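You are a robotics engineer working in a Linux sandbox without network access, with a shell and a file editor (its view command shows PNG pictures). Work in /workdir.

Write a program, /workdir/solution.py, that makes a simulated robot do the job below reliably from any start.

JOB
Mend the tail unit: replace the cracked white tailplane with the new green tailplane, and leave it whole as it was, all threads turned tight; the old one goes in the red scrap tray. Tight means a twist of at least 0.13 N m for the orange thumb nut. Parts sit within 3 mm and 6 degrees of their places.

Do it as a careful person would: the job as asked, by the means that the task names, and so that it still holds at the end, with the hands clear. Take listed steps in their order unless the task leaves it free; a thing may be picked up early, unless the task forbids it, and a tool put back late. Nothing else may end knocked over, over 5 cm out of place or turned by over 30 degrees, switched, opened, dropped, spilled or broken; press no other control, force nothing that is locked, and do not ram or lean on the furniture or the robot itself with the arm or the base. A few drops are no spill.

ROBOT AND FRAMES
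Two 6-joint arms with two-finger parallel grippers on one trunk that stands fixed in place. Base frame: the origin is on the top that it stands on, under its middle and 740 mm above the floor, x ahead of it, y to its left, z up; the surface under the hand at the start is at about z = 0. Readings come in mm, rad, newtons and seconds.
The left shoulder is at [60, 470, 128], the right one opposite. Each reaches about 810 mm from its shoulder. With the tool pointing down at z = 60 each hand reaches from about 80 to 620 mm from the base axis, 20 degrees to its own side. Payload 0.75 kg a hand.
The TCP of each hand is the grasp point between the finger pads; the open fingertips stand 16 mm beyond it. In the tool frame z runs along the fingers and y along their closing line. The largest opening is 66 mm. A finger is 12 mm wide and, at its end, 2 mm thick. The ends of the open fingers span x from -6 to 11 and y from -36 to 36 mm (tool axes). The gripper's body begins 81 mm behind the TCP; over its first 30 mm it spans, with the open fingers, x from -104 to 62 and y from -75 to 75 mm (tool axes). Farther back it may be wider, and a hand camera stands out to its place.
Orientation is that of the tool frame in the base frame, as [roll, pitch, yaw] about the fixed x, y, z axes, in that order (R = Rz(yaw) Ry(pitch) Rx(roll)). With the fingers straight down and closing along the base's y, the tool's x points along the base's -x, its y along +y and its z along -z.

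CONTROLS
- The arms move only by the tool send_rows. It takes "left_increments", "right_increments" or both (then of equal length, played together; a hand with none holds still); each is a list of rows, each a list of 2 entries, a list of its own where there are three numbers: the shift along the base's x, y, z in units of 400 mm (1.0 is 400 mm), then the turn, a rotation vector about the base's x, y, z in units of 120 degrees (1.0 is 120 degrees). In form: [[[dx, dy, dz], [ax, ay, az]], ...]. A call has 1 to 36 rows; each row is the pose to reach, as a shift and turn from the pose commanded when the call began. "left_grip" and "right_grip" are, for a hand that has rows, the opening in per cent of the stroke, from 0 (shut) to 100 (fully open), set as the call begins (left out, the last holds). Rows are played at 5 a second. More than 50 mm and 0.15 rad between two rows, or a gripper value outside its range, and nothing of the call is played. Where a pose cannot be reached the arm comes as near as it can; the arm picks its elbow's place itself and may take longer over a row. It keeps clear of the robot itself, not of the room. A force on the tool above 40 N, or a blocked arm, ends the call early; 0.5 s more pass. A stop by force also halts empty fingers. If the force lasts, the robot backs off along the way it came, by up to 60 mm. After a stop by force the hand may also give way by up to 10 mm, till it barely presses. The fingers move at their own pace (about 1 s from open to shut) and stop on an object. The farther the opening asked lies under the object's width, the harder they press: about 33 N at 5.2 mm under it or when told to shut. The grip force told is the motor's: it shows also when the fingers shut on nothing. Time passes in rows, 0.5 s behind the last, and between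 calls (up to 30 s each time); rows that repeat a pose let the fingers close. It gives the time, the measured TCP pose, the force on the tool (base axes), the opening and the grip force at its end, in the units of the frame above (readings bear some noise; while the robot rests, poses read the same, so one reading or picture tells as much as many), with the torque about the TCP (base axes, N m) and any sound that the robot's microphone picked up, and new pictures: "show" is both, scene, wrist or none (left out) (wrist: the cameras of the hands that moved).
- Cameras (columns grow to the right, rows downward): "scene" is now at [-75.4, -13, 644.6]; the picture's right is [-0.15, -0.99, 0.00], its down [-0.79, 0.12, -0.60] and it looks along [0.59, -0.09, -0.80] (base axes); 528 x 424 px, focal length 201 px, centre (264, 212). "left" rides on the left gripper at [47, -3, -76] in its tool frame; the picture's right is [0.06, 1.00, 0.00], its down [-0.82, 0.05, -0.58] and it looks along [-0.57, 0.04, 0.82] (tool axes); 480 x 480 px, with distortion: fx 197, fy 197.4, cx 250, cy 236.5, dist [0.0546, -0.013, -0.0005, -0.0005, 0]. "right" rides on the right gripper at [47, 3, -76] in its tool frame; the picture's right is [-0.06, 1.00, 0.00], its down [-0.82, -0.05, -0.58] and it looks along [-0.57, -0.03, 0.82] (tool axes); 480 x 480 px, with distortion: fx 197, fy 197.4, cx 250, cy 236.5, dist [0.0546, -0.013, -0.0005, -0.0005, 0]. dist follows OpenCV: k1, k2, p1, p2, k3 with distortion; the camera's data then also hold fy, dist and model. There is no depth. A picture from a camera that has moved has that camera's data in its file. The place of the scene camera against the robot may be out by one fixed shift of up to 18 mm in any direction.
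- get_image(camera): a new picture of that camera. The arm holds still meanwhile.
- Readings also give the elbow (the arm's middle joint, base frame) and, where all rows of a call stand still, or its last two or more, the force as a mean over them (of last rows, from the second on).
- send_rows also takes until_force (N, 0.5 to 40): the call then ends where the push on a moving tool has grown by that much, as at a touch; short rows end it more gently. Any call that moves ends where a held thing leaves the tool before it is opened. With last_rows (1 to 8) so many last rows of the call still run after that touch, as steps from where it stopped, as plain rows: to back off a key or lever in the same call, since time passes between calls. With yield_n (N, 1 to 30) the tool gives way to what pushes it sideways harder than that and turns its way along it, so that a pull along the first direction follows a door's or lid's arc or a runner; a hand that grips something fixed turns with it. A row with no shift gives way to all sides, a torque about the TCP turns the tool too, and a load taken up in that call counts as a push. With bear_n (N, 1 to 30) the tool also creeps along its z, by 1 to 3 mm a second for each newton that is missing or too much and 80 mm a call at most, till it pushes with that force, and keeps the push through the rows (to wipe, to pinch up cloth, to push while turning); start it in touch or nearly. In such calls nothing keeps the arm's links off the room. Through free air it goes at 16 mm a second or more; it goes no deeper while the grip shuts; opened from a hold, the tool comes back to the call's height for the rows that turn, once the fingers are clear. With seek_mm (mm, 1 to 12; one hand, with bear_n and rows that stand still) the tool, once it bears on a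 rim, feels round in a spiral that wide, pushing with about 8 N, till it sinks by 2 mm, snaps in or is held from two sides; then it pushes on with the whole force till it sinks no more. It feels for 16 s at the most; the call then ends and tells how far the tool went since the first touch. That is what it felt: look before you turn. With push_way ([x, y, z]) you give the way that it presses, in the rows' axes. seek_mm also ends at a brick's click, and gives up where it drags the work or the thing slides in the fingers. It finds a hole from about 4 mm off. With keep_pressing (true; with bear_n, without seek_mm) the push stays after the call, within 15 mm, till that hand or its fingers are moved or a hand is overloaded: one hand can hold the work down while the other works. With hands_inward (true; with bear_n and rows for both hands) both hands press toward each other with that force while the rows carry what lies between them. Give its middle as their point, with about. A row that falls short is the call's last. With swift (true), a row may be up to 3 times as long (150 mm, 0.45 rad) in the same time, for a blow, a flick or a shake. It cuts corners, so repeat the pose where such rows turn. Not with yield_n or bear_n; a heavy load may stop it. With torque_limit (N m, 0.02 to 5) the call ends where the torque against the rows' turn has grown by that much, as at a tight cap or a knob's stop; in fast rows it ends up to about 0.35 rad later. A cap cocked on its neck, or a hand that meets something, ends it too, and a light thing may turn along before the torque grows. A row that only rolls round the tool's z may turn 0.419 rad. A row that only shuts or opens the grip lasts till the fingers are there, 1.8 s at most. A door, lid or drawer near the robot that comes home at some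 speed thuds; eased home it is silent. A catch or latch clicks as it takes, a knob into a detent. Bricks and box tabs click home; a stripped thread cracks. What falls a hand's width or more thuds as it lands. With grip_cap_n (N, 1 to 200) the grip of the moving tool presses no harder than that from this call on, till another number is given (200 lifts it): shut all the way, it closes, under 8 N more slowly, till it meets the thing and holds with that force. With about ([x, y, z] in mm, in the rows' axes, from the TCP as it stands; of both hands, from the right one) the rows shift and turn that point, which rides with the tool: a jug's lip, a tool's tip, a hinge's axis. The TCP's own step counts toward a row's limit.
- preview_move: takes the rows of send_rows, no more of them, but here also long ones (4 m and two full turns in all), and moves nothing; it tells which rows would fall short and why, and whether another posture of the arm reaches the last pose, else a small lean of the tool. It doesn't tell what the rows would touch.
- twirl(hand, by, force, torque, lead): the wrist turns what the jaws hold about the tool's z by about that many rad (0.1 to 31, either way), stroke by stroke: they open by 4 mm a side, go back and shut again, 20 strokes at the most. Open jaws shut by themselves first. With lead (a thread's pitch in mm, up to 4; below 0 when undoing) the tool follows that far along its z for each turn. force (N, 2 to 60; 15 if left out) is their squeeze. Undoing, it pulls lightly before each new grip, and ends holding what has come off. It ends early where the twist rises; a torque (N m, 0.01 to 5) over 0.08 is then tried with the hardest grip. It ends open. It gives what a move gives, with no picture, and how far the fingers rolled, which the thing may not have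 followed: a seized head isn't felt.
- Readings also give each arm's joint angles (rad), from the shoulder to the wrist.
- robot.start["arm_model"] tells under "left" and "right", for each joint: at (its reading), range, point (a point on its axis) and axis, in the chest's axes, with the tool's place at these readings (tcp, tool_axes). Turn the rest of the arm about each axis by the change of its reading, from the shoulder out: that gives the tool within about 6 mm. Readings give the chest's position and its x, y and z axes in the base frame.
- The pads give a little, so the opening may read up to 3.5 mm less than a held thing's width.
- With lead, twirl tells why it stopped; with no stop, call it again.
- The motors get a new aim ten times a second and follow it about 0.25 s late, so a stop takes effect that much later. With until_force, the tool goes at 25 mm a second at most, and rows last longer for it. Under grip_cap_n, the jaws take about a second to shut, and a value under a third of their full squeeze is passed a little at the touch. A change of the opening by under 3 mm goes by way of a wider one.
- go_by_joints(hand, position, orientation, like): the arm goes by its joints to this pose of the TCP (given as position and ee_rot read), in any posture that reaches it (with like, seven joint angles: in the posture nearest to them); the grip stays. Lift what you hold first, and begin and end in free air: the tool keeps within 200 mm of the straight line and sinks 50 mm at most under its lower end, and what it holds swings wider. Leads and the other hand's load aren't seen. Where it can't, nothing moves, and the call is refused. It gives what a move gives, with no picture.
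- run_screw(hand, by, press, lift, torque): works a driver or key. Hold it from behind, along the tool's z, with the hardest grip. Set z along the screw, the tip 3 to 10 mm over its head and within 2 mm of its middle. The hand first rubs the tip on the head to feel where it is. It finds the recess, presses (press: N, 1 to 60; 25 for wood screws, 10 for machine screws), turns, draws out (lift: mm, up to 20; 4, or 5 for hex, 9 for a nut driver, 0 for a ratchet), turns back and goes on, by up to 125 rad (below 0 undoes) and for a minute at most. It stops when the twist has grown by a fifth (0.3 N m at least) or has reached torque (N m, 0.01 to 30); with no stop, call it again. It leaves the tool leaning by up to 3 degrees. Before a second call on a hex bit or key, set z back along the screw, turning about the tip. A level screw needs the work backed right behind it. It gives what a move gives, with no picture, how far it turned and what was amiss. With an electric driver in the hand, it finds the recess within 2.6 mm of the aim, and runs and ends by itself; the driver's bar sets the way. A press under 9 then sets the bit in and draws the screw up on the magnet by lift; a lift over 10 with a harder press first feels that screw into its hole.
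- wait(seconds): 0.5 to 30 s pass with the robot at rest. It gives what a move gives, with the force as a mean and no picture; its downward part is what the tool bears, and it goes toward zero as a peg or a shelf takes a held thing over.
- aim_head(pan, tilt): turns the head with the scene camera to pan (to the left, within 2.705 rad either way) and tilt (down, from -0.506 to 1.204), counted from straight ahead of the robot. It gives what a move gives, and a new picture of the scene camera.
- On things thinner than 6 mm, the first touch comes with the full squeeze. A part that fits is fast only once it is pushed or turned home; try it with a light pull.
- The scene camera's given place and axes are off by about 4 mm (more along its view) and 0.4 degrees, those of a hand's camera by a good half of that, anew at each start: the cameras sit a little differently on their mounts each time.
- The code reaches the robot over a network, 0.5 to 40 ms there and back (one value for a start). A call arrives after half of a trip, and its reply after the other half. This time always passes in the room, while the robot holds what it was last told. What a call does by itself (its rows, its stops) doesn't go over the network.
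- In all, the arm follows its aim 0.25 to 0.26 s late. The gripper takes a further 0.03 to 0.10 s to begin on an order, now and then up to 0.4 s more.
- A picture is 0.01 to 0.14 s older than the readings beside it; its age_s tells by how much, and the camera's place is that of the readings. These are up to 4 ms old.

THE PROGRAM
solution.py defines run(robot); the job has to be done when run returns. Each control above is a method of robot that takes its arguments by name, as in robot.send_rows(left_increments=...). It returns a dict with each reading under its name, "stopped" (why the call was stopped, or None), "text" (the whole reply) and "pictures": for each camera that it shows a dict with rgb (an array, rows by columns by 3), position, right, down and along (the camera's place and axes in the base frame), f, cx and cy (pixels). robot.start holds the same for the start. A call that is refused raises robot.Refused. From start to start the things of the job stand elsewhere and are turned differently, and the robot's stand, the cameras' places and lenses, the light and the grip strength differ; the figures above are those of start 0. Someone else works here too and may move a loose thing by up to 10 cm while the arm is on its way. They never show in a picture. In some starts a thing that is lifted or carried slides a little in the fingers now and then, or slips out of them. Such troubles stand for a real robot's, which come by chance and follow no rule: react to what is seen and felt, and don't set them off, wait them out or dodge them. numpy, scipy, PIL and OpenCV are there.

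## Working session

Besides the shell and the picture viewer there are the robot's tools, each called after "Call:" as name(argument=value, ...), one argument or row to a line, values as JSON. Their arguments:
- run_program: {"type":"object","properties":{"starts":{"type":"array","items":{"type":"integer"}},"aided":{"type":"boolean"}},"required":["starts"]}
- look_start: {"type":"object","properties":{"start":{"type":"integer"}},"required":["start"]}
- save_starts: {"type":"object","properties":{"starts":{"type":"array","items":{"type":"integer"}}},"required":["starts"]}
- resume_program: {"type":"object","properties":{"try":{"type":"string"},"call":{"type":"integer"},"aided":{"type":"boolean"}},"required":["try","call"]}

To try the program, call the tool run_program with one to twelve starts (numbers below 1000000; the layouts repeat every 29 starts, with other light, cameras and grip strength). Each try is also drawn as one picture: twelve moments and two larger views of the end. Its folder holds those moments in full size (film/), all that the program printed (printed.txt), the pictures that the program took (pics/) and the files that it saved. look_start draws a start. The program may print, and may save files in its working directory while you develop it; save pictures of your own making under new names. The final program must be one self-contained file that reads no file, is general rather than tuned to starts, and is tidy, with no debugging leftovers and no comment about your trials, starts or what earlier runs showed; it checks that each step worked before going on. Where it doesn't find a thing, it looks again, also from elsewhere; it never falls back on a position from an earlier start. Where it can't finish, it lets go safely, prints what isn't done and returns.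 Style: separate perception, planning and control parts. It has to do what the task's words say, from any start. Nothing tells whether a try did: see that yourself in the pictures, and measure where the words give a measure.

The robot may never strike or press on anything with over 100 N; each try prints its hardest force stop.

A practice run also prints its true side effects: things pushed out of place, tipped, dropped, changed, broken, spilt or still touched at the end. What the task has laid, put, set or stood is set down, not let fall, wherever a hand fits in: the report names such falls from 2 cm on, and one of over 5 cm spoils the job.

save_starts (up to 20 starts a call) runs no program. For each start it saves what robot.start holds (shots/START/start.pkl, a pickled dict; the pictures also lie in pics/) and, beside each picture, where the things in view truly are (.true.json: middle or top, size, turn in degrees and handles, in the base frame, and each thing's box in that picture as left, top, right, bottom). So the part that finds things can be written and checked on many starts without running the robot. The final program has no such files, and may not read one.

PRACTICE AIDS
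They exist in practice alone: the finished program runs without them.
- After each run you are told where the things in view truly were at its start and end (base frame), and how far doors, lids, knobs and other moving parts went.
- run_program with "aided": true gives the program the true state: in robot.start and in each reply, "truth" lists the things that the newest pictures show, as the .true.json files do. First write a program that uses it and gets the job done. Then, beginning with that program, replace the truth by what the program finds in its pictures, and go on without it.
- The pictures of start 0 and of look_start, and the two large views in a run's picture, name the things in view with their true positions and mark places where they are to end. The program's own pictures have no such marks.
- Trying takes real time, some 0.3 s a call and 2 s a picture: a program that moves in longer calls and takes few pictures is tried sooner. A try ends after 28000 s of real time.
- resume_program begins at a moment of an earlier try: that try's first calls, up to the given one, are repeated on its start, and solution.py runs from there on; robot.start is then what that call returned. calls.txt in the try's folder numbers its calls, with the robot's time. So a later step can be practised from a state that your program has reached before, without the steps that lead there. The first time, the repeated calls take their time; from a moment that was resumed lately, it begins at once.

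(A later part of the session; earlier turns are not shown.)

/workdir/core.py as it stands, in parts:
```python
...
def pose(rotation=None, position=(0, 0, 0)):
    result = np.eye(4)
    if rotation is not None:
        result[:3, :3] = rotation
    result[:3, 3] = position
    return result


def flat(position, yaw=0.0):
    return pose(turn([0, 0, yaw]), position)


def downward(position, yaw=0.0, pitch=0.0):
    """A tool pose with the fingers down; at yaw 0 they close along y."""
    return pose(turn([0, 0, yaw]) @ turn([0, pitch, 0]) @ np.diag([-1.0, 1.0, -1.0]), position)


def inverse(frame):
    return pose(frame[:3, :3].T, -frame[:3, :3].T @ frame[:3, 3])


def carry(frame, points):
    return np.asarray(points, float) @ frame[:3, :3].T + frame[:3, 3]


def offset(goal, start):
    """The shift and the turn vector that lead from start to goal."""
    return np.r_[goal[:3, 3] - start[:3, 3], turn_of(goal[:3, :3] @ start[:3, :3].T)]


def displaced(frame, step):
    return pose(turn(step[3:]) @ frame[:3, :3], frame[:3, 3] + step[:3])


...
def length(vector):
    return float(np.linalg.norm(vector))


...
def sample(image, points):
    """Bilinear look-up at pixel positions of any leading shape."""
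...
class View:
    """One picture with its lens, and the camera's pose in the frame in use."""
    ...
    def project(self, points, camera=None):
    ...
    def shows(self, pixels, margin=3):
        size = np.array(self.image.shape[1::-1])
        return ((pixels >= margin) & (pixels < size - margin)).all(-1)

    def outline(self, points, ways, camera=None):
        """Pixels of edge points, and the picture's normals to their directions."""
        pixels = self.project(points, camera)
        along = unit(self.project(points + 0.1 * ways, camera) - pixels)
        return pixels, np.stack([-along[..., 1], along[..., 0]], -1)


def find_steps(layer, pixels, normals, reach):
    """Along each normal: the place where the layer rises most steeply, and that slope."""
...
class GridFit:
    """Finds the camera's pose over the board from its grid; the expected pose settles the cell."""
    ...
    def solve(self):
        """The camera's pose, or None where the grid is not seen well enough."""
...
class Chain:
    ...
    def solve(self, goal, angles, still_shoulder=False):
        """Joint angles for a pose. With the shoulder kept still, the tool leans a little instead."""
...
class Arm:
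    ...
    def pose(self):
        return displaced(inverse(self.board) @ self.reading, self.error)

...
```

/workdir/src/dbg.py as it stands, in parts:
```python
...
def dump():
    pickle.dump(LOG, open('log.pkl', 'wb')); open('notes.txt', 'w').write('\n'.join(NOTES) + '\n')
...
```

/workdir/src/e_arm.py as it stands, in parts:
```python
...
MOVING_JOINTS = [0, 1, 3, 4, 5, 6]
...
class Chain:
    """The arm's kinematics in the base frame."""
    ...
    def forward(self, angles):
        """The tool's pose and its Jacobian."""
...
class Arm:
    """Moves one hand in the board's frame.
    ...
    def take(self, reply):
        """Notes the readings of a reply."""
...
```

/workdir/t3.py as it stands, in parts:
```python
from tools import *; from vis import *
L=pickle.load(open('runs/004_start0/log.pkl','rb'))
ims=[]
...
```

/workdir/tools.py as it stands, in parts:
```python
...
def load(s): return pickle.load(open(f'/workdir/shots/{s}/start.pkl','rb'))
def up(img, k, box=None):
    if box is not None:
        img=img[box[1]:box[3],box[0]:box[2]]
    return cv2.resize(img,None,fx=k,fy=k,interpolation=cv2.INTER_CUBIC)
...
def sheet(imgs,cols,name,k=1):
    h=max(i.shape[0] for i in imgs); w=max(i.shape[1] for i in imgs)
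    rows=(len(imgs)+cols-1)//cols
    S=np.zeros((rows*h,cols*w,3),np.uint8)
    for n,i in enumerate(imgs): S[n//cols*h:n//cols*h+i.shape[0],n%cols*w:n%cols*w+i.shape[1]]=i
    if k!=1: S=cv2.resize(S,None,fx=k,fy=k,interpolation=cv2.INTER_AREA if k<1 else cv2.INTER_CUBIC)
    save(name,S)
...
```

View /workdir/tmp/s.png

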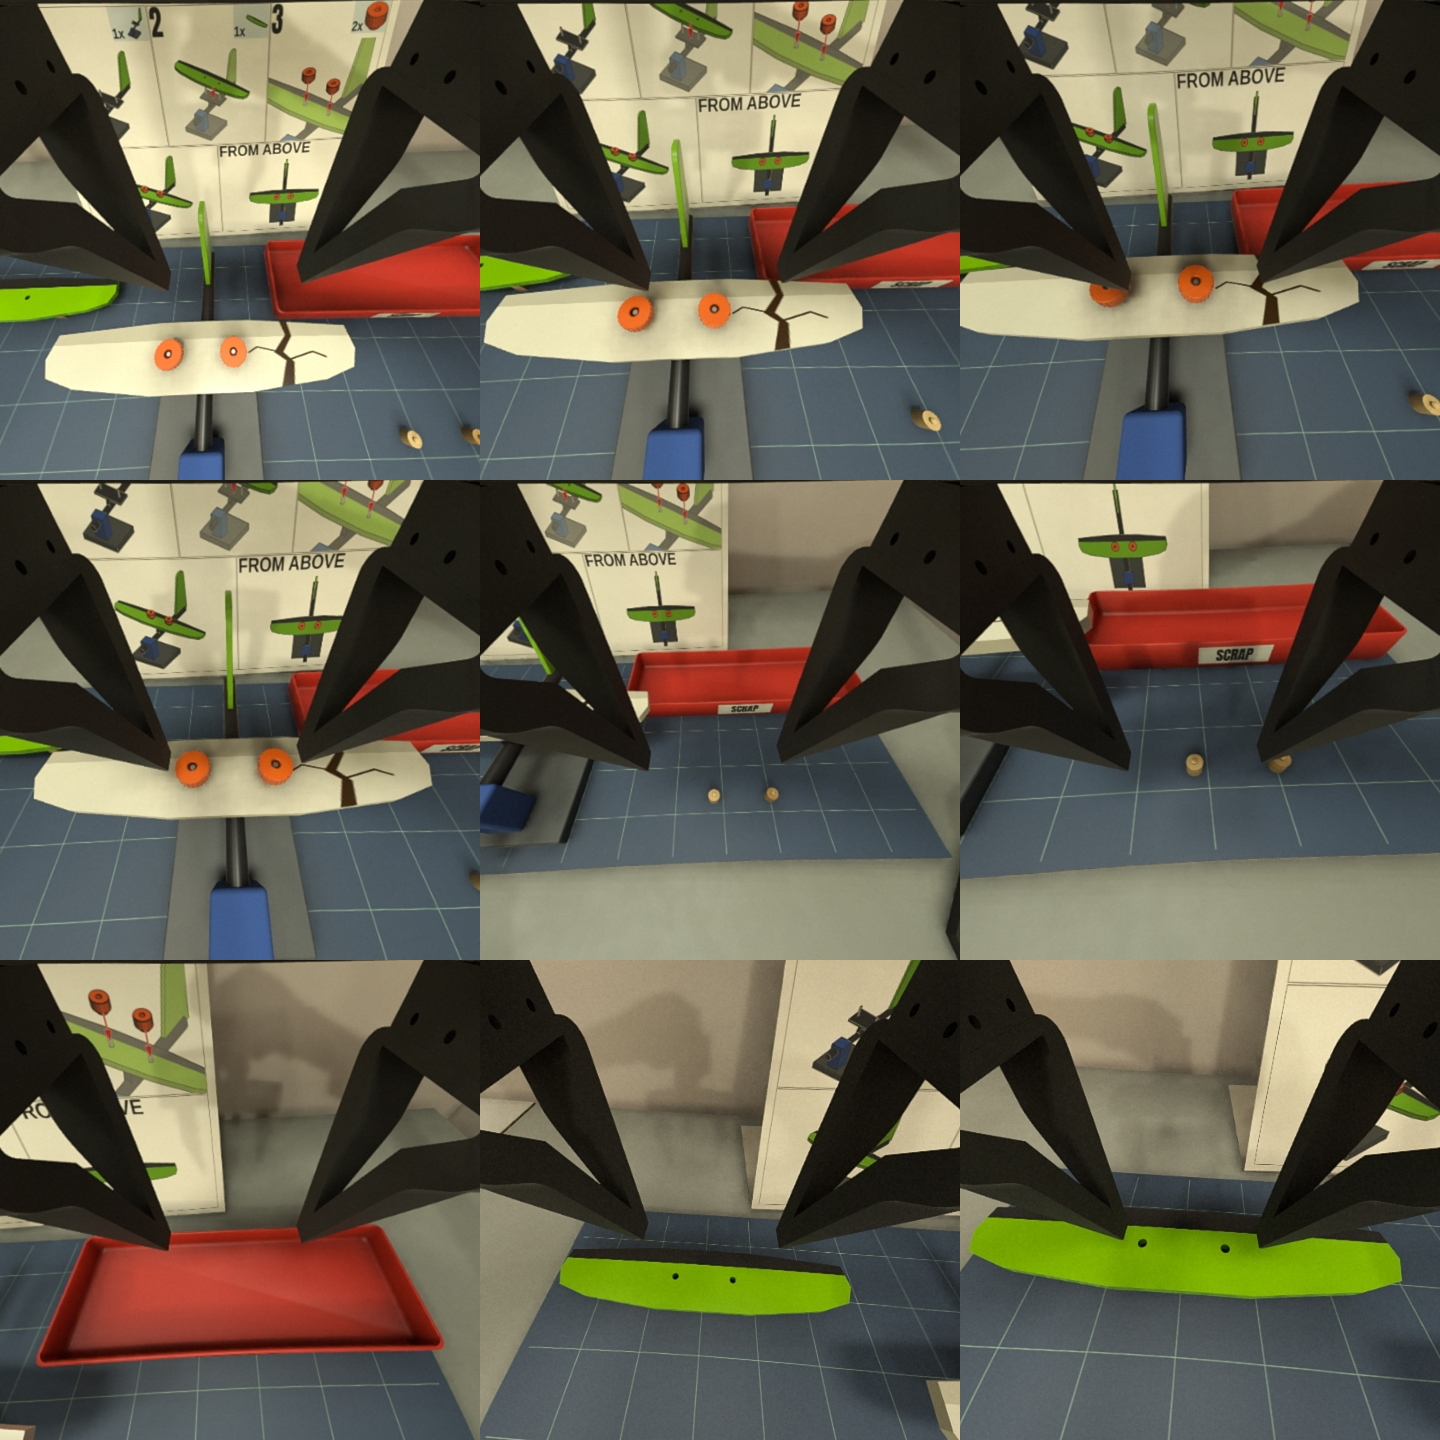

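```bash
cd /workdir && cat runs/006_start0/notes.txt | cut -c1-260 | tail -32; python3 -c "
import pickle
from tools import *
L=pickle.load(open('runs/006_start0/log.pkl','rb'))
ims=[]
for i,(n,k,r) in enumerate(L):
    if i and r.get('pictures'):
        p=r['pictures']['right']
        ims.append(up(np.ascontiguousarray(p['rgb'][::-1,::-1]),3,(150,200,310,350)))
print(len(ims))
sheet(ims[:12],3,'tmp/s.png')
"; ls runs/006_start0; cat runs/006_start0/printed.txt | tail
```

```text
[24] look r at [-20.12 -27.04 109.6 ] tilt [-0.76 -0.99] yaw -151.6 miss [ 0.12  1.04 -5.6 ] [  1.34   1.06 151.62] F [1.2 2.2 1.5] Mz 0.01 w 51.8 None t 58.4
[24] [[270.0, 25.0, 93.0], [270.0, -27.0, 94.0]]
[25] twirl r at [-20.42 -26.84 112.5 ] tilt [-0.77 -1.19] yaw -152.9 miss [ 0.42  0.84 -8.5 ] [  1.41   1.34 152.94] F [1.7 1.6 1.1] Mz -0.02 w 30.8 None t 92.3
[25] fingers rolled: -6.283 | strokes: 3
[26] look r at [-20.59 -26.97 112.57] tilt [-0.79 -1.21] yaw -152.8 miss [ 0.59  0.97 -8.57] [  1.45   1.36 152.84] F [1.5 2.3 1.1] Mz 0.01 w 30.8 None t 93.0
[26] [[270.0, 25.0, 93.0], [270.0, -27.0, 95.0]]
[27] twirl r at [-18.49 -26.57 116.97] tilt [-0.75 -1.  ] yaw 104.7 miss [ -1.51   0.57 -12.97] [   0.01   -1.44 -104.7 ] F [-1.  -1.8 -1.1] Mz 0.0 w 0.0 the grip shut on nothing t 152.6
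[27] fingers rolled: -6.021 | strokes: 3 | stopped: the grip shut on nothing
[28] look r at [-18.19 -26.71 117.24] tilt [-0.81 -0.7 ] yaw 104.8 miss [ -1.81   0.71 -13.24] [  -0.25   -1.21 -104.81] F [-2.1 -1.3 -0.5] Mz 0.0 w 0.0 None t 153.3
[28] [[271.0, 25.0, 93.0], [270.0, -27.0, 95.0]]
[29] twirl r at [-18.19 -26.61 117.34] tilt [-0.84 -0.59] yaw 104.9 miss [ -1.81   0.61 -13.34] [  -0.35   -1.12 -104.87] F [-0.6 -1.9 -0.2] Mz -0.01 w 0.0 the jaws are shut, and hold nothing t 155.4
[29] fingers rolled: 0.0 | strokes: 0 | stopped: the jaws are shut, and hold nothing
[30] look r at [-18.29 -26.64 117.4 ] tilt [-0.8  -0.69] yaw 104.8 miss [ -1.71   0.64 -13.4 ] [  -0.25   -1.19 -104.82] F [-1.2 -1.  -0.1] Mz -0.01 w 0.0 None t 156.1
[30] [[271.0, 25.0, 93.0], [270.0, -27.0, 95.0]]
[31] twirl r at [-18.29 -26.54 117.4 ] tilt [-0.91 -0.72] yaw 104.8 miss [ -1.71   0.54 -13.4 ] [  -0.33   -1.3  -104.82] F [-1.8 -1.3  0. ] Mz 0.01 w 0.0 the jaws are shut, and hold nothing t 158.2
[31] fingers rolled: 0.0 | strokes: 0 | stopped: the jaws are shut, and hold nothing
[32] look r at [-18.27 -26.59 117.52] tilt [-0.84 -0.69] yaw 104.8 miss [ -1.73   0.59 -13.52] [  -0.28   -1.22 -104.82] F [ 0.2 -0.9  0.1] Mz 0.0 w 0.0 None t 159.0
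[32] [[271.0, 25.0, 93.0], [270.0, -27.0, 95.0]]
[33] twirl r at [-18.27 -26.59 117.52] tilt [-0.84 -0.69] yaw 104.8 miss [ -1.73   0.59 -13.52] [  -0.28   -1.22 -104.82] F [-0.4 -0.7 -0.9] Mz -0.01 w 0.0 the jaws are shut, and hold nothing t 161.1
[33] fingers rolled: 0.0 | strokes: 0 | stopped: the jaws are shut, and hold nothing
[34] look r at [-18.34 -26.54 117.57] tilt [-0.85 -0.71] yaw 104.8 miss [ -1.66   0.54 -13.57] [  -0.28   -1.24 -104.82] F [-0.4 -0.8 -0.5] Mz 0.02 w 0.0 None t 161.8
[34] [[271.0, 25.0, 93.0], [270.0, -27.0, 95.0]]
[35] twirl r at [-18.34 -26.54 117.67] tilt [-0.85 -0.71] yaw 104.8 miss [ -1.66   0.54 -13.67] [  -0.28   -1.24 -104.82] F [-0.8 -1.2 -1.4] Mz 0.01 w 0.0 the jaws are shut, and hold nothing t 163.9
[35] fingers rolled: 0.0 | strokes: 0 | stopped: the jaws are shut, and hold nothing
[36] look r at [-18.41 -26.56 117.62] tilt [-0.85 -0.7 ] yaw 104.8 miss [ -1.59   0.56 -13.62] [  -0.29   -1.24 -104.82] F [-0.3  0.3 -0.5] Mz 0.0 w 0.0 None t 164.6
[36] [[271.0, 25.0, 93.0], [270.0, -27.0, 95.0]]
[37] twirl r at [-18.41 -26.56 117.62] tilt [-0.82 -0.81] yaw 104.8 miss [ -1.59   0.56 -13.62] [  -0.18   -1.32 -104.83] F [-0.2 -0.5 -0.3] Mz 0.0 w 0.0 the jaws are shut, and hold nothing t 166.7
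[37] fingers rolled: 0.0 | strokes: 0 | stopped: the jaws are shut, and hold nothing
[38] look r at [-18.42 -26.51 117.62] tilt [-0.88 -0.73] yaw 104.8 miss [ -1.58   0.51 -13.62] [  -0.29   -1.28 -104.83] F [-0.2 -0.5  0.6] Mz 0.0 w 0.0 None t 167.4
[38] [[271.0, 25.0, 93.0], [270.0, -27.0, 95.0]]
[40] look r at [-17.96 -25.81 153.64] tilt [-0.44  0.33] yaw 104.9 miss [ -2.04  -0.19 -49.64] [  -0.64   -0.02 -104.87] F [-0.6 -0.1 -3.3] Mz 0.04 w 0.0 None t 169.6
[40] [[271.0, 25.0, 93.0], [270.0, -27.0, 95.0]]
16
calls.txt
film
film.png
log.pkl
notes.txt
pics
printed.txt
solution.py
```

View /workdir/tmp/s.png

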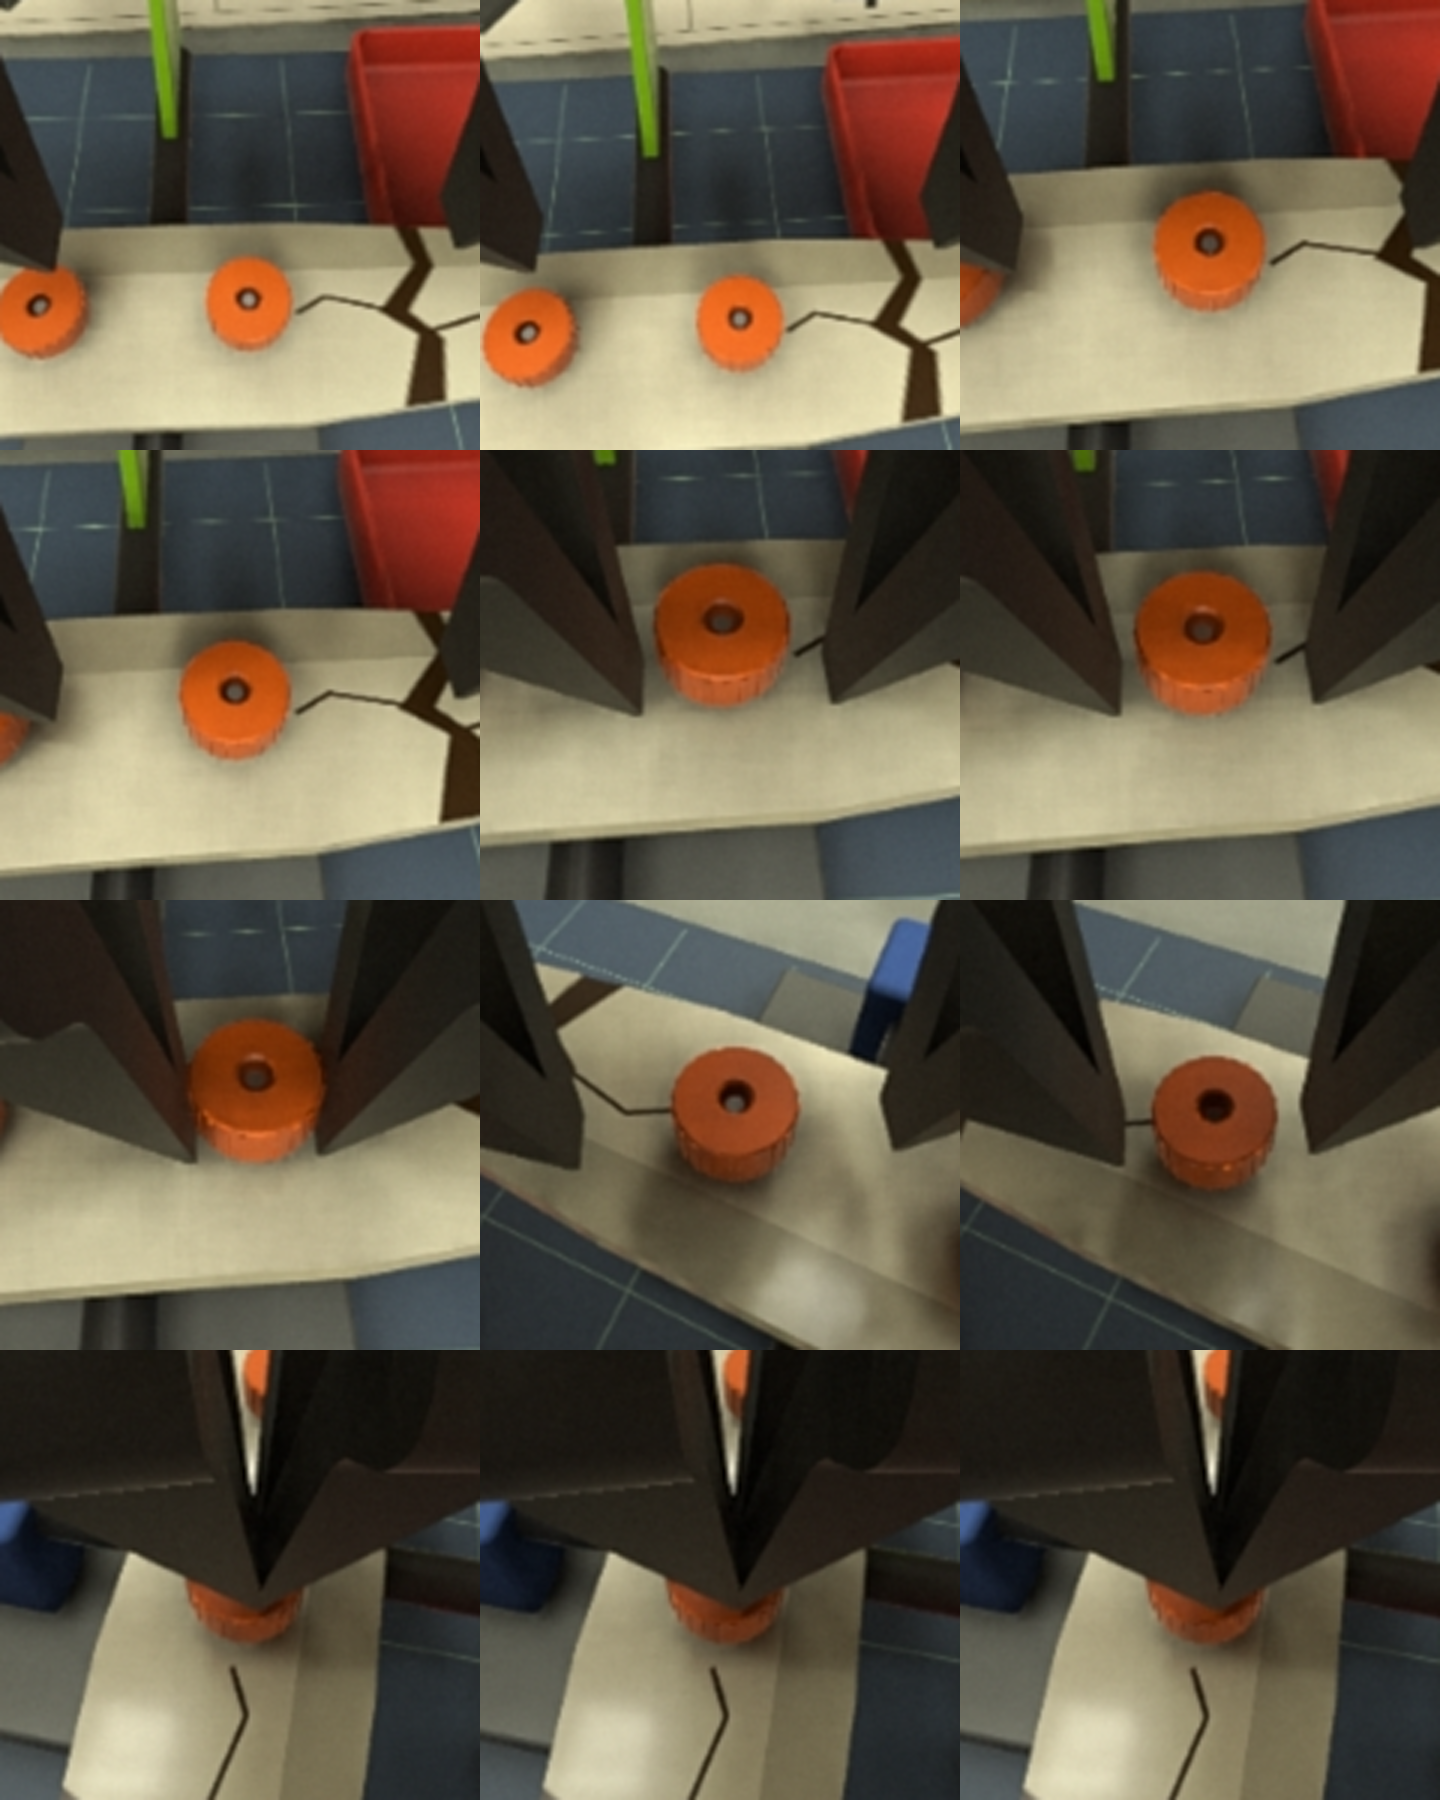

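```bash
cd /workdir && cat t9.py | head -30; cat > t11.py <<'E'
from core import *
from tools import *
import json
np.set_printoptions(precision=2, suppress=True, linewidth=200)
rows={}
for s in range(40):
    st=load(s)
    T=json.load(open(f'shots/{s}/pics/000_scene.true.json'))['things']
    b=[t for t in T if 'board' in t['name']][0]['centre']; B=flat([b[0],b[1],0])
    for cam in ('left','right'):
        v=View(st['pictures'][cam]); v.pose=inverse(B)@v.pose
        f=GridFit(v).solve()
        if f is None: print('none',s,cam); continue
        v.pose=f
        for name,pts in dict(nut=[[-26,26,100],[-26,-26,100],[-14,26,100],[-14,-26,100]],tray=[[75,-235,13],[75,-135,13],[50,-300,13],[60,-110,13]],green=[[48,200,36],[48,300,36],[45,150,36]],white=[[-28,70,86],[-30,0,86],[-25,100,86]],board=[[-75,125,9],[-75,-125,9],[-25,225,9],[-25,-225,9]]).items():
            px=v.project(pts); ok=v.shows(px)
            for c in sample(v.image,px[ok]):
                if c.max()>60: rows.setdefault(name,[]).append(c)
for n,c in rows.items():
    c=np.array(c); h=cv2.cvtColor(np.float32(c[None]/255),cv2.COLOR_RGB2HSV)[0]; h[:,0]=(h[:,0]+60)%360-60
    print(n,len(c)); print(np.percentile(h,[0,2,10,25,50,75,90,98,100],axis=0).T)
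E
python3 t11.py
```

```text
from core import *; from tools import *; import time
np.set_printoptions(precision=2,suppress=True,linewidth=200)
def board(s):
    t=json.load(open(f'shots/{s}/pics/000_scene.true.json'))['things']
    b=[x for x in t if 'board' in x['name']][0]['centre']; return flat([b[0],b[1],0])
if __name__=='__main__':
  M=[];t0=time.time()
  for s in range(40):
    r=load(s)
    for c in ('left','right'):
        v=View(r['pictures'][c]); m=measure_mount(v,c,r[c+'_grip_width'])
        v.pose=inverse(board(s))@v.pose; g=GridFit(v); T=g.solve()
        if m is None or T is None or length(offset(T,v.pose)[:3])>16: print(s,c,m is None,T is None)
        if m is not None: M.append(offset(m,CAMERA_MOUNT[c]))
        if s in(0,3,4): print(s,c,M[-1][:3],np.degrees(M[-1][3:]))
  M=np.array(M); print(M.mean(0),M.std(0),np.abs(M).max(0),(time.time()-t0)/80)
nut 275
[[18.1  19.04 20.17 20.86 21.55 22.39 24.04 25.99 26.76]
 [ 0.59  0.64  0.7   0.74  0.79  0.85  0.88  0.9   0.94]
 [ 0.5   0.67  0.81  0.88  0.94  0.99  1.    1.    1.  ]]
tray 254
[[ 5.34  5.43  6.04  6.42  6.77  7.19  7.48  8.13 28.99]
 [ 0.35  0.66  0.73  0.79  0.81  0.84  0.85  0.86  0.89]
 [ 0.25  0.32  0.46  0.52  0.59  0.67  0.72  0.83  1.  ]]
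green 145
[[74.31 74.88 76.05 76.98 77.81 78.91 80.95 82.74 85.98]
 [ 0.66  0.73  0.88  0.95  0.99  1.    1.    1.    1.  ]
 [ 0.37  0.44  0.54  0.6   0.68  0.73  0.78  0.88  0.89]]
white 170
[[-53.13  37.69  41.82  44.82  49.5   54.89  60.02  76.18 270.  ]
 [  0.     0.     0.11   0.17   0.21   0.25   0.26   0.29   0.3 ]
 [  0.46   0.6    0.76   0.85   0.91   0.97   1.     1.     1.  ]]
board 171
[[-35.92 144.14 191.4  198.37 203.3  207.16 210.31 213.78 229.04]
 [  0.01   0.05   0.08   0.12   0.14   0.18   0.2    0.24   0.27]
 [  0.25   0.28   0.31   0.34   0.4    0.44   0.47   0.53   0.56]]
```

```bash
cd /workdir && cat > data.py <<'E'
from core import *
from tools import *
import json,glob,os
np.set_printoptions(precision=2, suppress=True, linewidth=200)
def board(s):
    t=json.load(open(f'/workdir/shots/{s%29}/pics/000_scene.true.json'))['things']
    b=[x for x in t if 'board' in x['name']][0]['centre']; return flat([b[0],b[1],0])
def views(run,locate=True):
    """(index, side, view, reply) of all hand pictures of a run"""
    s=int(run.rstrip('/').split('start')[1].split('_')[0]); B=board(s)
    L=pickle.load(open(run+'/log.pkl','rb')); out=[]
    for i,e in enumerate(L):
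        r=e[-1]
        if not isinstance(r,dict): continue
        for c,p in (r.get('pictures') or {}).items():
            if c=='scene': continue
            v=View(p); v.pose=inverse(B)@v.pose; v.located=False
            if locate:
                f=GridFit(v).solve()
                if f is not None: v.pose=f; v.located=True
            out.append((i,c,v,r))
    return out
def startviews(s):
    st=load(s); out=[]
    for c in ('left','right'):
        v=View(st['pictures'][c]); v.pose=inverse(board(s))@v.pose; f=GridFit(v).solve(); v.located=f is not None
        if v.located: v.pose=f
        out.append((0,c,v,st))
    return out
def ortho(v,centre,z,half,res=0.25):
    xs=np.arange(half[0],-half[0],-res)+centre[0]; ys=np.arange(half[1],-half[1],-res)+centre[1]
    X,Y=np.meshgrid(xs,ys,indexing='ij'); P=np.stack([X,Y,np.full_like(X,z)],-1)
    px=v.project(P).astype(np.float32)
    return np.clip(cv2.remap(v.image,px[...,0],px[...,1],cv2.INTER_CUBIC),0,255).astype(np.uint8)
E
cat > t12.py <<'E'
from data import *
V=[]
for run in ('runs/004_start0','runs/005_start3','runs/005_start4','runs/006_start0'):
    V+=[(run,)+x for x in views(run)]
pickle.dump([(a,i,c,v) for a,i,c,v,r in V],open('tmp/views.pkl','wb'))
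ims=[]
for run,i,c,v,r in V:
    if not v.located: print('nl',run,i); continue
    px=v.project([-20,-26,100.]); d=length(v.pose[:3,3]-[-20,-26,100])
    if v.shows(px,20) and d<170:
        im=ortho(v,(-20,-26),100,(20,20),0.2)
        cv2.circle(im,(100,100),int(10.5/0.2),(0,0,255),1); cv2.circle(im,(100,100),int(2.75/0.2),(0,255,255),1)
        cv2.putText(im,'%s %d %.0f'%(run[5:8],i,d),(2,12),0,0.4,(0,0,0)); ims.append(im)
print(len(ims)); sheet(ims[:35],7,'tmp/s.png')
E
python3 t12.py
```

```text
30
```

View /workdir/tmp/s.png

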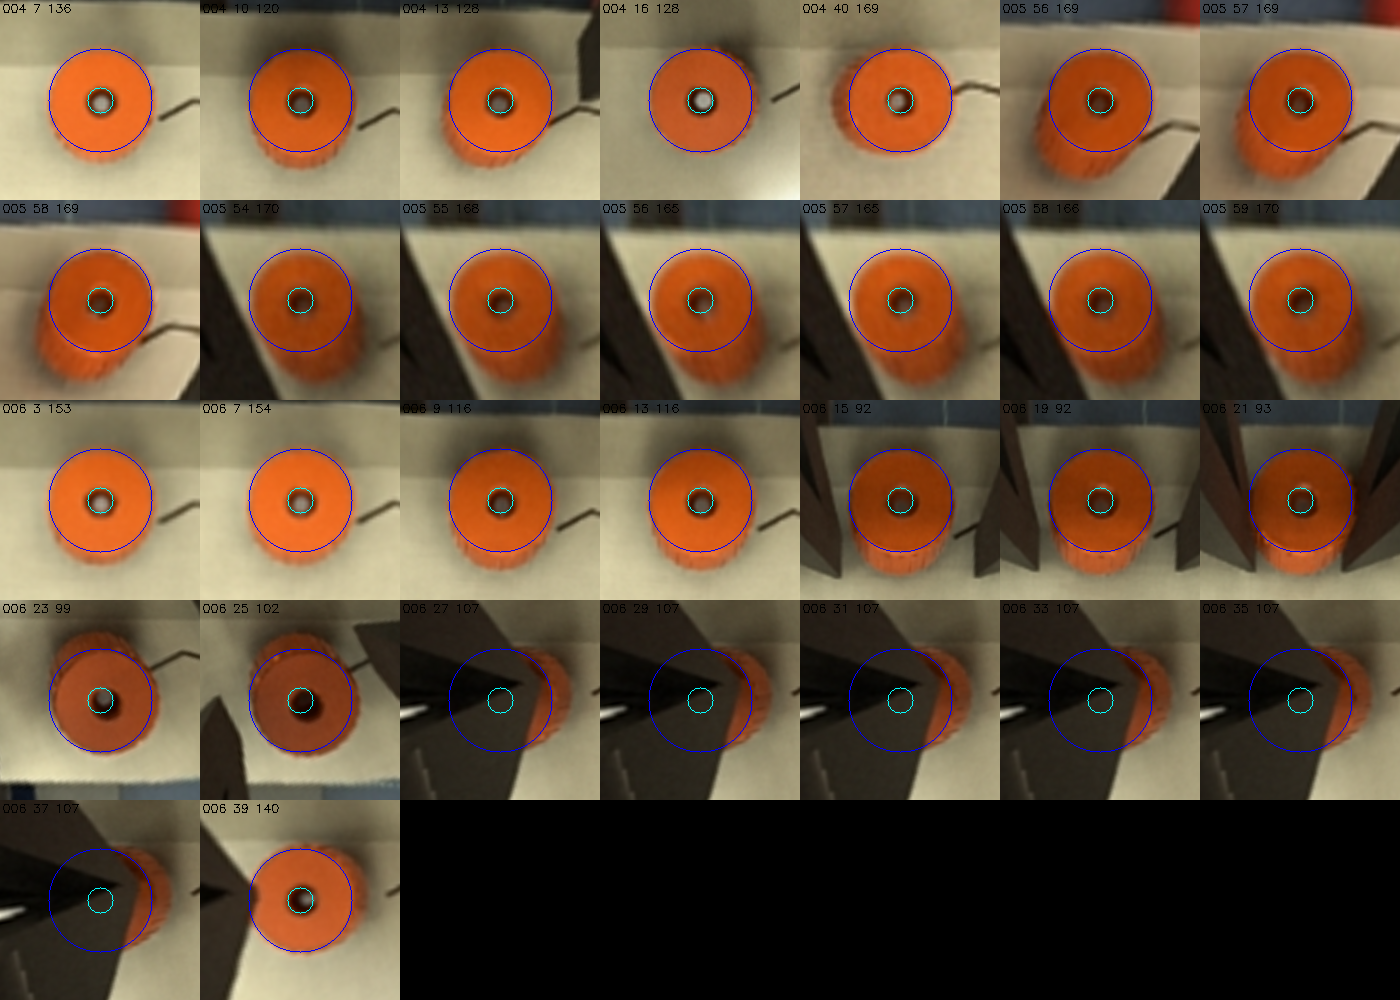

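```bash
cd /workdir && cat > t13.py <<'E'
from data import *
V=pickle.load(open('tmp/views.pkl','rb'))
def silhouette(frame, eye, R=10.5, top=0.0, bottom=-11.0, n=48):
    local=carry(inverse(frame),eye); ang=np.arange(n)*2*np.pi/n
    out=np.column_stack([np.cos(ang),np.sin(ang),np.zeros(n)])
    facing=out@local>R
    pts=out*R+np.outer(np.where(facing,bottom,top),[0,0,1])
    ways=np.column_stack([-out[:,1],out[:,0],np.zeros(n)])
    return carry(frame,pts),ways@frame[:3,:3].T,facing,out
rows=[];A=[];b=[]
for run,i,c,v in V:
    if not v.located or (run.startswith('runs/006') and i>21): continue
    layer=v.image[...,0]-v.image[...,1]
    for y in (-26,26):
        F=flat([-20,y,100.]); d=length(v.pose[:3,3]-F[:3,3])
        if d>200 or not v.shows(v.project(F[:3,3]),30): continue
        pts,ways,facing,out=silhouette(F,v.pose[:3,3])
        px,nm=v.outline(pts,ways)
        sign=np.sign(((v.project(F[:3,3])-px)*nm).sum(1).mean()); nm*=sign
        found,slope=find_steps(layer,px,nm,3)
        e=((found-px)*nm).sum(1); ok=(slope>10)&(np.abs(e)<2)
        if ok.mean()<0.9: continue
        J=[]
        for dv in (np.eye(3)[0],np.eye(3)[1],out,np.outer(~facing,[0,0,1]),np.outer(facing,[0,0,1])):
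            J.append(((v.project(pts+0.01*dv)-px)*nm).sum(1)/0.01)
        J=np.column_stack(J+[np.ones(len(e))]); A.append(J[ok]); b.append(e[ok]); rows.append((run,i,y,d,J[ok],e[ok]))
A=np.vstack(A); b=np.concatenate(b); x=np.linalg.lstsq(A,b,rcond=None)[0]; print(x,(A@x-b).std())
x=np.linalg.lstsq(A[:,:5],b,rcond=None)[0]; print(x,(A[:,:5]@x-b).std())
for run,i,y,d,J,e in rows:
    e=e-J[:,2:5]@x[2:5]
    s2=np.linalg.lstsq(J[:,:2],e,rcond=None)[0]; J3=np.column_stack([J[:,:2],J[:,3]+J[:,4]]); s3=np.linalg.lstsq(J3,e,rcond=None)[0]
    print(run,i,y,'%.0f'%d,s2,s3,'%.2f'%(J3@s3-e).std())
E
python3 t13.py
```

```text
[-0.2  -0.26  0.13 -0.09  1.23  0.43] 0.23864095178944084
[-0.23 -0.26 -0.16 -0.25  1.5 ] 0.25050056800398135
runs/004_start0 4 -26 181 [-0.25 -0.32] [-0.74 -0.27  5.41] 0.09
runs/004_start0 4 26 188 [-0.1   0.06] [ 0.08  0.62 -2.02] 0.31
runs/004_start0 7 -26 136 [-0.02 -0.18] [-0.05 -0.18  0.1 ] 0.21
runs/004_start0 7 26 145 [-0.21 -0.18] [-0.2  -0.17 -0.02] 0.32
runs/004_start0 10 -26 120 [-0.27 -0.35] [-0.61 -0.33  0.82] 0.18
runs/004_start0 13 -26 128 [-0.21 -0.21] [-0.51 -0.02  0.79] 0.26
runs/004_start0 13 26 127 [-0.19 -0.12] [-0.25 -0.15  0.17] 0.35
runs/004_start0 16 -26 128 [-0.09 -0.09] [-0.09 -0.17  0.47] 0.31
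runs/004_start0 16 26 146 [-0.12 -0.39] [-0.12  0.05 -0.75] 0.32
runs/004_start0 40 -26 169 [-0.23 -0.4 ] [-0.23 -0.48 -0.17] 0.23
runs/004_start0 40 26 155 [-0.09 -0.27] [-0.2  -0.01  2.53] 0.14
runs/005_start3 42 -26 180 [-0.21 -0.33] [-0.25 -0.31  0.06] 0.16
runs/005_start3 42 26 173 [-0.29 -0.33] [-0.72 -0.34  0.76] 0.11
runs/005_start3 43 -26 182 [-0.29 -0.35] [-0.56 -0.19  0.5 ] 0.10
runs/005_start3 43 26 175 [-0.24 -0.33] [-0.21 -0.33 -0.05] 0.16
runs/005_start3 44 -26 184 [-0.27 -0.3 ] [-0.35 -0.26  0.15] 0.11
runs/005_start3 44 26 178 [-0.17 -0.35] [-0.02 -0.35 -0.27] 0.13
runs/005_start3 45 -26 187 [-0.18 -0.27] [-0.31 -0.2   0.23] 0.07
runs/005_start3 45 26 180 [-0.17 -0.26] [-0.24 -0.26  0.13] 0.16
runs/005_start3 46 -26 189 [-0.15 -0.34] [-0.34 -0.23  0.35] 0.18
runs/005_start3 46 26 183 [-0.16 -0.25] [-0.15 -0.25 -0.02] 0.19
runs/005_start3 47 -26 189 [-0.21 -0.36] [-0.08 -0.44 -0.26] 0.16
runs/005_start3 47 26 183 [-0.18 -0.33] [-0.31 -0.34  0.23] 0.12
runs/005_start3 48 -26 187 [-0.24 -0.32] [-0.19 -0.35 -0.09] 0.08
runs/005_start3 48 26 181 [-0.23 -0.27] [ 0.12 -0.26 -0.64] 0.21
runs/005_start3 49 -26 186 [-0.17 -0.36] [-0.33 -0.26  0.3 ] 0.17
runs/005_start3 49 26 179 [-0.24 -0.3 ] [-0.31 -0.3   0.12] 0.14
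runs/005_start3 50 -26 183 [-0.24 -0.31] [-0.02 -0.44 -0.4 ] 0.17
runs/005_start3 50 26 175 [-0.23 -0.21] [-0.29 -0.21  0.1 ] 0.16
runs/005_start3 51 -26 180 [-0.2  -0.31] [-0.16 -0.34 -0.08] 0.15
runs/005_start3 51 26 173 [-0.24 -0.2 ] [-0.46 -0.21  0.37] 0.16
runs/005_start3 52 -26 177 [-0.32 -0.29] [-0.3  -0.3  -0.03] 0.12
runs/005_start3 52 26 170 [-0.26 -0.17] [-0.28 -0.17  0.03] 0.18
runs/005_start3 53 -26 174 [-0.34 -0.31] [-0.21 -0.38 -0.22] 0.15
runs/005_start3 53 26 166 [-0.3  -0.21] [-0.39 -0.21  0.15] 0.18
runs/005_start3 54 -26 172 [-0.27 -0.25] [-0.42 -0.16  0.25] 0.17
runs/005_start3 54 26 164 [-0.25 -0.23] [ 0.11 -0.23 -0.57] 0.16
runs/005_start3 55 -26 171 [-0.25 -0.3 ] [-0.58 -0.11  0.54] 0.15
runs/005_start3 55 26 163 [-0.24 -0.28] [-0.24 -0.28 -0.  ] 0.19
runs/005_start3 56 -26 169 [-0.22 -0.27] [ 0.29 -0.57 -0.8 ] 0.18
runs/005_start3 56 26 161 [-0.17 -0.25] [-0.45 -0.25  0.43] 0.08
runs/005_start3 57 -26 169 [-0.22 -0.18] [-0.15 -0.22 -0.11] 0.08
runs/005_start3 57 26 161 [-0.24 -0.21] [-0.48 -0.21  0.39] 0.09
runs/005_start3 58 -26 169 [-0.28 -0.24] [-0.11 -0.33 -0.26] 0.15
runs/005_start3 58 26 162 [-0.27 -0.19] [-0.06 -0.19 -0.34] 0.21
runs/005_start3 59 -26 171 [-0.3  -0.21] [-0.3  -0.21  0.  ] 0.10
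runs/005_start3 59 26 164 [-0.34 -0.22] [-0.42 -0.22  0.14] 0.15
runs/005_start3 60 -26 173 [-0.36 -0.26] [-0.33 -0.28 -0.04] 0.13
runs/005_start3 60 26 166 [-0.37 -0.22] [-0.59 -0.22  0.36] 0.12
runs/005_start3 61 -26 176 [-0.25 -0.25] [-0.2  -0.28 -0.08] 0.14
runs/005_start3 61 26 168 [-0.3  -0.22] [-0.51 -0.23  0.35] 0.09
runs/005_start4 42 -26 178 [-0.25 -0.25] [ 0.77  0.2  -1.54] 0.15
runs/005_start4 43 -26 181 [-0.12 -0.21] [ 1.48  0.49 -2.49] 0.23
runs/005_start4 44 -26 182 [-0.22 -0.49] [ 0.78 -0.05 -1.57] 0.17
runs/005_start4 45 -26 185 [-0.18 -0.32] [ 1.13  0.26 -2.09] 0.17
runs/005_start4 46 -26 187 [-0.22 -0.19] [ 1.22  0.45 -2.34] 0.30
runs/005_start4 47 -26 187 [-0.27 -0.27] [ 0.81  0.21 -1.75] 0.24
runs/005_start4 48 -26 186 [-0.17 -0.31] [ 1.43  0.38 -2.58] 0.18
runs/005_start4 49 -26 182 [-0.21 -0.26] [ 0.7   0.13 -1.43] 0.15
runs/005_start4 50 -26 180 [-0.19 -0.2 ] [ 0.77  0.22 -1.49] 0.14
runs/005_start4 51 -26 176 [-0.09 -0.31] [ 1.06  0.19 -1.72] 0.19
runs/005_start4 52 -26 175 [-0.23 -0.29] [ 0.62  0.08 -1.29] 0.23
runs/005_start4 53 -26 172 [-0.21 -0.23] [ 0.83  0.22 -1.5 ] 0.24
runs/005_start4 54 -26 170 [-0.28 -0.29] [ 0.26 -0.05 -0.77] 0.15
runs/005_start4 55 -26 168 [-0.25 -0.21] [ 0.76  0.22 -1.42] 0.21
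runs/005_start4 56 -26 165 [-0.34 -0.32] [ 0.48  0.04 -1.11] 0.12
runs/005_start4 57 -26 165 [-0.34 -0.47] [ 0.3  -0.19 -0.86] 0.13
runs/005_start4 58 -26 166 [-0.36 -0.14] [-0.05 -0.   -0.42] 0.24
runs/005_start4 59 -26 170 [-0.25 -0.25] [ 0.25 -0.02 -0.71] 0.13
runs/005_start4 60 -26 172 [-0.27 -0.27] [ 0.37  0.01 -0.93] 0.20
runs/005_start4 61 -26 173 [-0.23 -0.33] [ 0.32 -0.08 -0.79] 0.16
runs/006_start0 3 -26 153 [-0.02 -0.15] [ 0.06 -0.16 -0.24] 0.20
runs/006_start0 3 26 161 [-0.28 -0.05] [ 0.44  0.75 -2.41] 0.43
runs/006_start0 7 -26 154 [-0.04 -0.17] [-0.09 -0.16  0.17] 0.21
runs/006_start0 7 26 160 [-0.2 -0. ] [ 0.16  0.36 -1.19] 0.37
runs/006_start0 9 -26 116 [-0.26 -0.23] [-0.71 -0.19  1.03] 0.20
runs/006_start0 13 -26 116 [-0.3  -0.31] [-0.76 -0.28  1.07] 0.18
runs/006_start0 15 -26 92 [-0.35 -0.25] [-0.84 -0.21  0.88] 0.16
runs/006_start0 19 -26 92 [-0.35 -0.25] [-0.75 -0.21  0.73] 0.17
runs/006_start0 21 -26 93 [-0.31 -0.62] [-0.74 -0.56  0.79] 0.12
```

```bash
cd /workdir && cat > t14.py <<'E'
from data import *
for s in (0,1,2,3,4,5,13):
    st=load(s); print(s,st['left_ee_rot'],st['right_ee_rot'],st['left_position'],st['right_position'])
L=pickle.load(open('runs/008_start3/log.pkl','rb'))
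st=L[0][2]; print(st.keys()); print(st['arm_model']['right']['range'])
class Fake: start=st
S=[]
for side in ('right','left'):
    a=Arm(Fake,side); C=downward(a.reading[:3,3]); D=[]
    for n,k,r in L[1:145]:
        if side+'_increments' in k:
            row=k[side+'_increments'][-1]; C=displaced(C,np.r_[np.array(row[0])*400,np.array(row[1])*math.radians(120)])
            a.take(r); D.append(1000*(a.chain.solve(C,a.angles)-a.angles))
    D=np.array(D); print(side); print(D[:5]); print(D[-14:]); print(D.mean(0))
E
python3 t14.py
```

```text
0 [3.129, -0.007, -3.142] [-3.131, -0.005, -3.14] [276.3, 89.4, 287.0] [328.4, -133.1, 243.3]
1 [3.131, -0.005, 3.142] [-3.135, -0.009, -3.138] [273.1, 98.9, 293.0] [330.9, -125.0, 243.2]
2 [3.135, -0.005, 3.139] [-3.131, -0.005, -3.141] [320.7, 152.2, 269.5] [277.1, -85.5, 281.2]
3 [3.131, -0.007, 3.14] [-3.136, -0.007, -3.14] [347.3, 72.3, 242.4] [289.9, -203.8, 294.3]
4 [3.133, -0.007, -3.14] [-3.131, -0.007, -3.14] [301.5, 186.1, 265.5] [345.0, -80.7, 242.9]
5 [3.133, -0.007, 3.141] [-3.131, -0.007, -3.14] [324.5, 143.2, 244.2] [329.2, -131.3, 243.4]
13 [3.133, -0.009, 3.142] [-3.131, -0.005, -3.138] [344.3, 238.5, 243.9] [340.0, -99.2, 242.8]
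dict_keys(['stopped', 'text', 'clock', 'left_position', 'left_ee_rot', 'left_force', 'left_wrist_torque', 'left_grip_width', 'left_grasp_force', 'left_joint angles', 'left_elbow', 'right_position', 'right_ee_rot', 'right_force', 'right_wrist_torque', 'right_grip_width', 'right_grasp_force', 'right_joint angles', 'right_elbow', 'chest position', 'chest axes', 'head pan, tilt', 'truth', 'pictures', 'arm_model'])
[[-3.05433, 3.05433], [-1.81514, 1.22173], [0.0, 0.0], [0.03491, 3.10669], [-3.05433, 3.05433], [-1.8326, 2.19911], [-3.05433, 3.05433]]
right
[[  3.2   12.88 -30.    -1.1   10.86   3.38]
 [  3.1   12.34 -28.73  -1.1   10.13   3.28]
 [  2.6  -29.65  -9.31   0.69   1.65  -3.22]
 [  2.35  19.32 -23.7    2.24   9.91  -0.53]
 [  1.39  -1.46 -32.26   0.57   6.08   1.65]]
[[  0.19   4.3  -25.34  -4.2    6.     1.68]
 [  0.6   -1.68   0.2   -1.62  -6.39  -1.52]
 [  0.98   0.97 -12.97  -1.51  -3.86   1.82]
 [  0.9   -1.62  -5.31  -0.7   -1.93   6.41]
 [  0.58  -0.3  -10.55  -2.25  -1.1    4.08]
 [  0.07  -0.35  -4.11   0.49   0.42   0.71]
 [ -1.3  -23.35 -13.22   1.1   -1.67  -3.48]
 [ -1.39 -35.31   0.93  -1.49  -8.65   2.39]
 [  1.35  11.78 -23.94  -0.96   9.91   6.39]
 [  1.1  -34.64   4.59  -1.27 -12.11   5.66]
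 [  0.75   7.28 -17.67  -2.17  -0.38   0.93]
 [  0.16 -32.45   1.92  -0.44 -10.6    1.93]
 [ -1.52   4.32  -8.61   3.57  -2.61  -4.13]
 [  0.23 -19.49  18.19  -3.97 -14.47   4.71]]
[ -0.27  -2.14 -11.74   0.3   -0.7    1.12]
left
[[  -3.07  -24.86   27.22    0.24  -34.31   -0.18]
 [  20.28 -165.62  290.75  -12.04 -178.32  -83.37]
 [  18.65 -157.53  267.63  -10.02 -167.93  -83.24]
 [  21.61 -137.87  229.72  -13.78 -154.05  -86.52]
 [  22.25 -178.6   307.23  -10.72 -191.58  -71.86]]
[[  -3.07  -24.86   27.22    0.24  -34.31   -0.18]
 [  20.28 -165.62  290.75  -12.04 -178.32  -83.37]
 [  18.65 -157.53  267.63  -10.02 -167.93  -83.24]
 [  21.61 -137.87  229.72  -13.78 -154.05  -86.52]
 [  22.25 -178.6   307.23  -10.72 -191.58  -71.86]
 [  20.08 -217.17  352.42  -13.73 -219.47  -71.93]]
[  16.63 -146.94  245.83  -10.01 -157.61  -66.18]
```

```bash
cd /workdir && cat > t15.py <<'E'
from data import *
st=load(0)
ch=Chain(st,'right'); q0=np.array(st['right_joint angles'])[MOVING_JOINTS]
print(ch.points, ch.axes, ch.tool)
for z in (30,102,150,200):
    for r in (400,450,480,500,520,540,560,580,600):
        g=downward([60+r*0.5,-470+r*0.866,z]); q=ch.solve(g,q0); print(z,r,q,'%.1f'%length(offset(g,ch.forward(q)[0])))
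E
python3 t15.py
```

```text
[[  60.09 -469.88   80.  ]
 [  60.09 -469.88  128.  ]
 [ 144.45 -363.64  402.1 ]
 [ 267.68 -208.49  429.4 ]
 [ 329.25 -130.87  443.1 ]
 [ 328.75 -131.97  338.3 ]] [[ 0.    0.    1.  ]
 [-0.78  0.62  0.  ]
 [-0.78  0.62  0.  ]
 [ 0.62  0.78  0.14]
 [-0.78  0.62 -0.  ]
 [-0.01 -0.01 -1.  ]] [[  -1.     -0.     -0.    328.25]
 [  -0.      1.     -0.01 -132.97]
 [   0.     -0.01   -1.    243.3 ]
 [   0.      0.      0.      1.  ]]
30 400 [1.05 0.31 1.84 0.   0.99 1.05] 0.0
30 450 [1.05 0.46 1.61 0.   1.08 1.05] 0.0
30 480 [1.05 0.55 1.45 0.   1.15 1.05] 0.0
30 500 [1.05 0.61 1.34 0.   1.2  1.05] 0.0
30 520 [1.05 0.68 1.21 0.   1.25 1.05] 0.0
30 540 [1.05 0.76 1.07 0.   1.32 1.05] 0.0
30 560 [1.05 0.85 0.9  0.   1.4  1.05] 0.0
30 580 [1.05 0.97 0.67 0.   1.5  1.05] 0.0
30 600 [1.05 1.23 0.15 0.   1.76 1.05] 2.8
102 400 [1.05 0.21 1.73 0.   1.2  1.05] 0.0
102 450 [1.05 0.36 1.5  0.   1.28 1.05] 0.0
102 480 [1.05 0.46 1.33 0.   1.34 1.05] 0.0
102 500 [1.05 0.54 1.21 0.   1.39 1.05] 0.0
102 520 [1.05 0.62 1.08 0.   1.45 1.05] 0.0
102 540 [1.05 0.71 0.91 0.   1.52 1.05] 0.0
102 560 [1.05 0.82 0.71 0.   1.61 1.05] 0.0
102 580 [1.05 1.04 0.28 0.   1.82 1.05] 0.0
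102 600 [1.05 1.12 0.13 0.   1.89 1.05] 19.0
150 400 [1.05 0.16 1.63 0.   1.35 1.05] 0.0
150 450 [1.05 0.33 1.39 0.   1.43 1.05] 0.0
150 480 [1.05 0.44 1.22 0.   1.49 1.05] 0.0
150 500 [1.05 0.52 1.09 0.   1.54 1.05] 0.0
150 520 [1.05 0.61 0.93 0.   1.6  1.05] 0.0
150 540 [1.05 0.72 0.74 0.   1.69 1.05] 0.0
150 560 [1.05 0.89 0.42 0.   1.84 1.05] 0.0
150 580 [1.05 1.09 0.04 0.   2.02 1.05] 16.9
150 600 [1.05 1.12 0.   0.   2.02 1.05] 36.5
200 400 [1.05 0.14 1.49 0.   1.51 1.05] 0.0
200 450 [1.05 0.32 1.24 0.   1.59 1.05] 0.0
200 480 [1.05 0.44 1.05 0.   1.66 1.05] 0.0
200 500 [1.05 0.53 0.9  0.   1.71 1.05] 0.0
200 520 [1.05 0.64 0.7  0.   1.8  1.05] 0.0
200 540 [1.05 0.84 0.33 0.   1.97 1.05] 0.0
200 560 [ 1.05  1.03 -0.03  0.    2.14  1.05] 20.3
200 580 [ 1.05  1.05 -0.03  0.    2.12  1.05] 38.4
200 600 [ 1.05  1.06 -0.03  0.    2.11  1.05] 56.5
```

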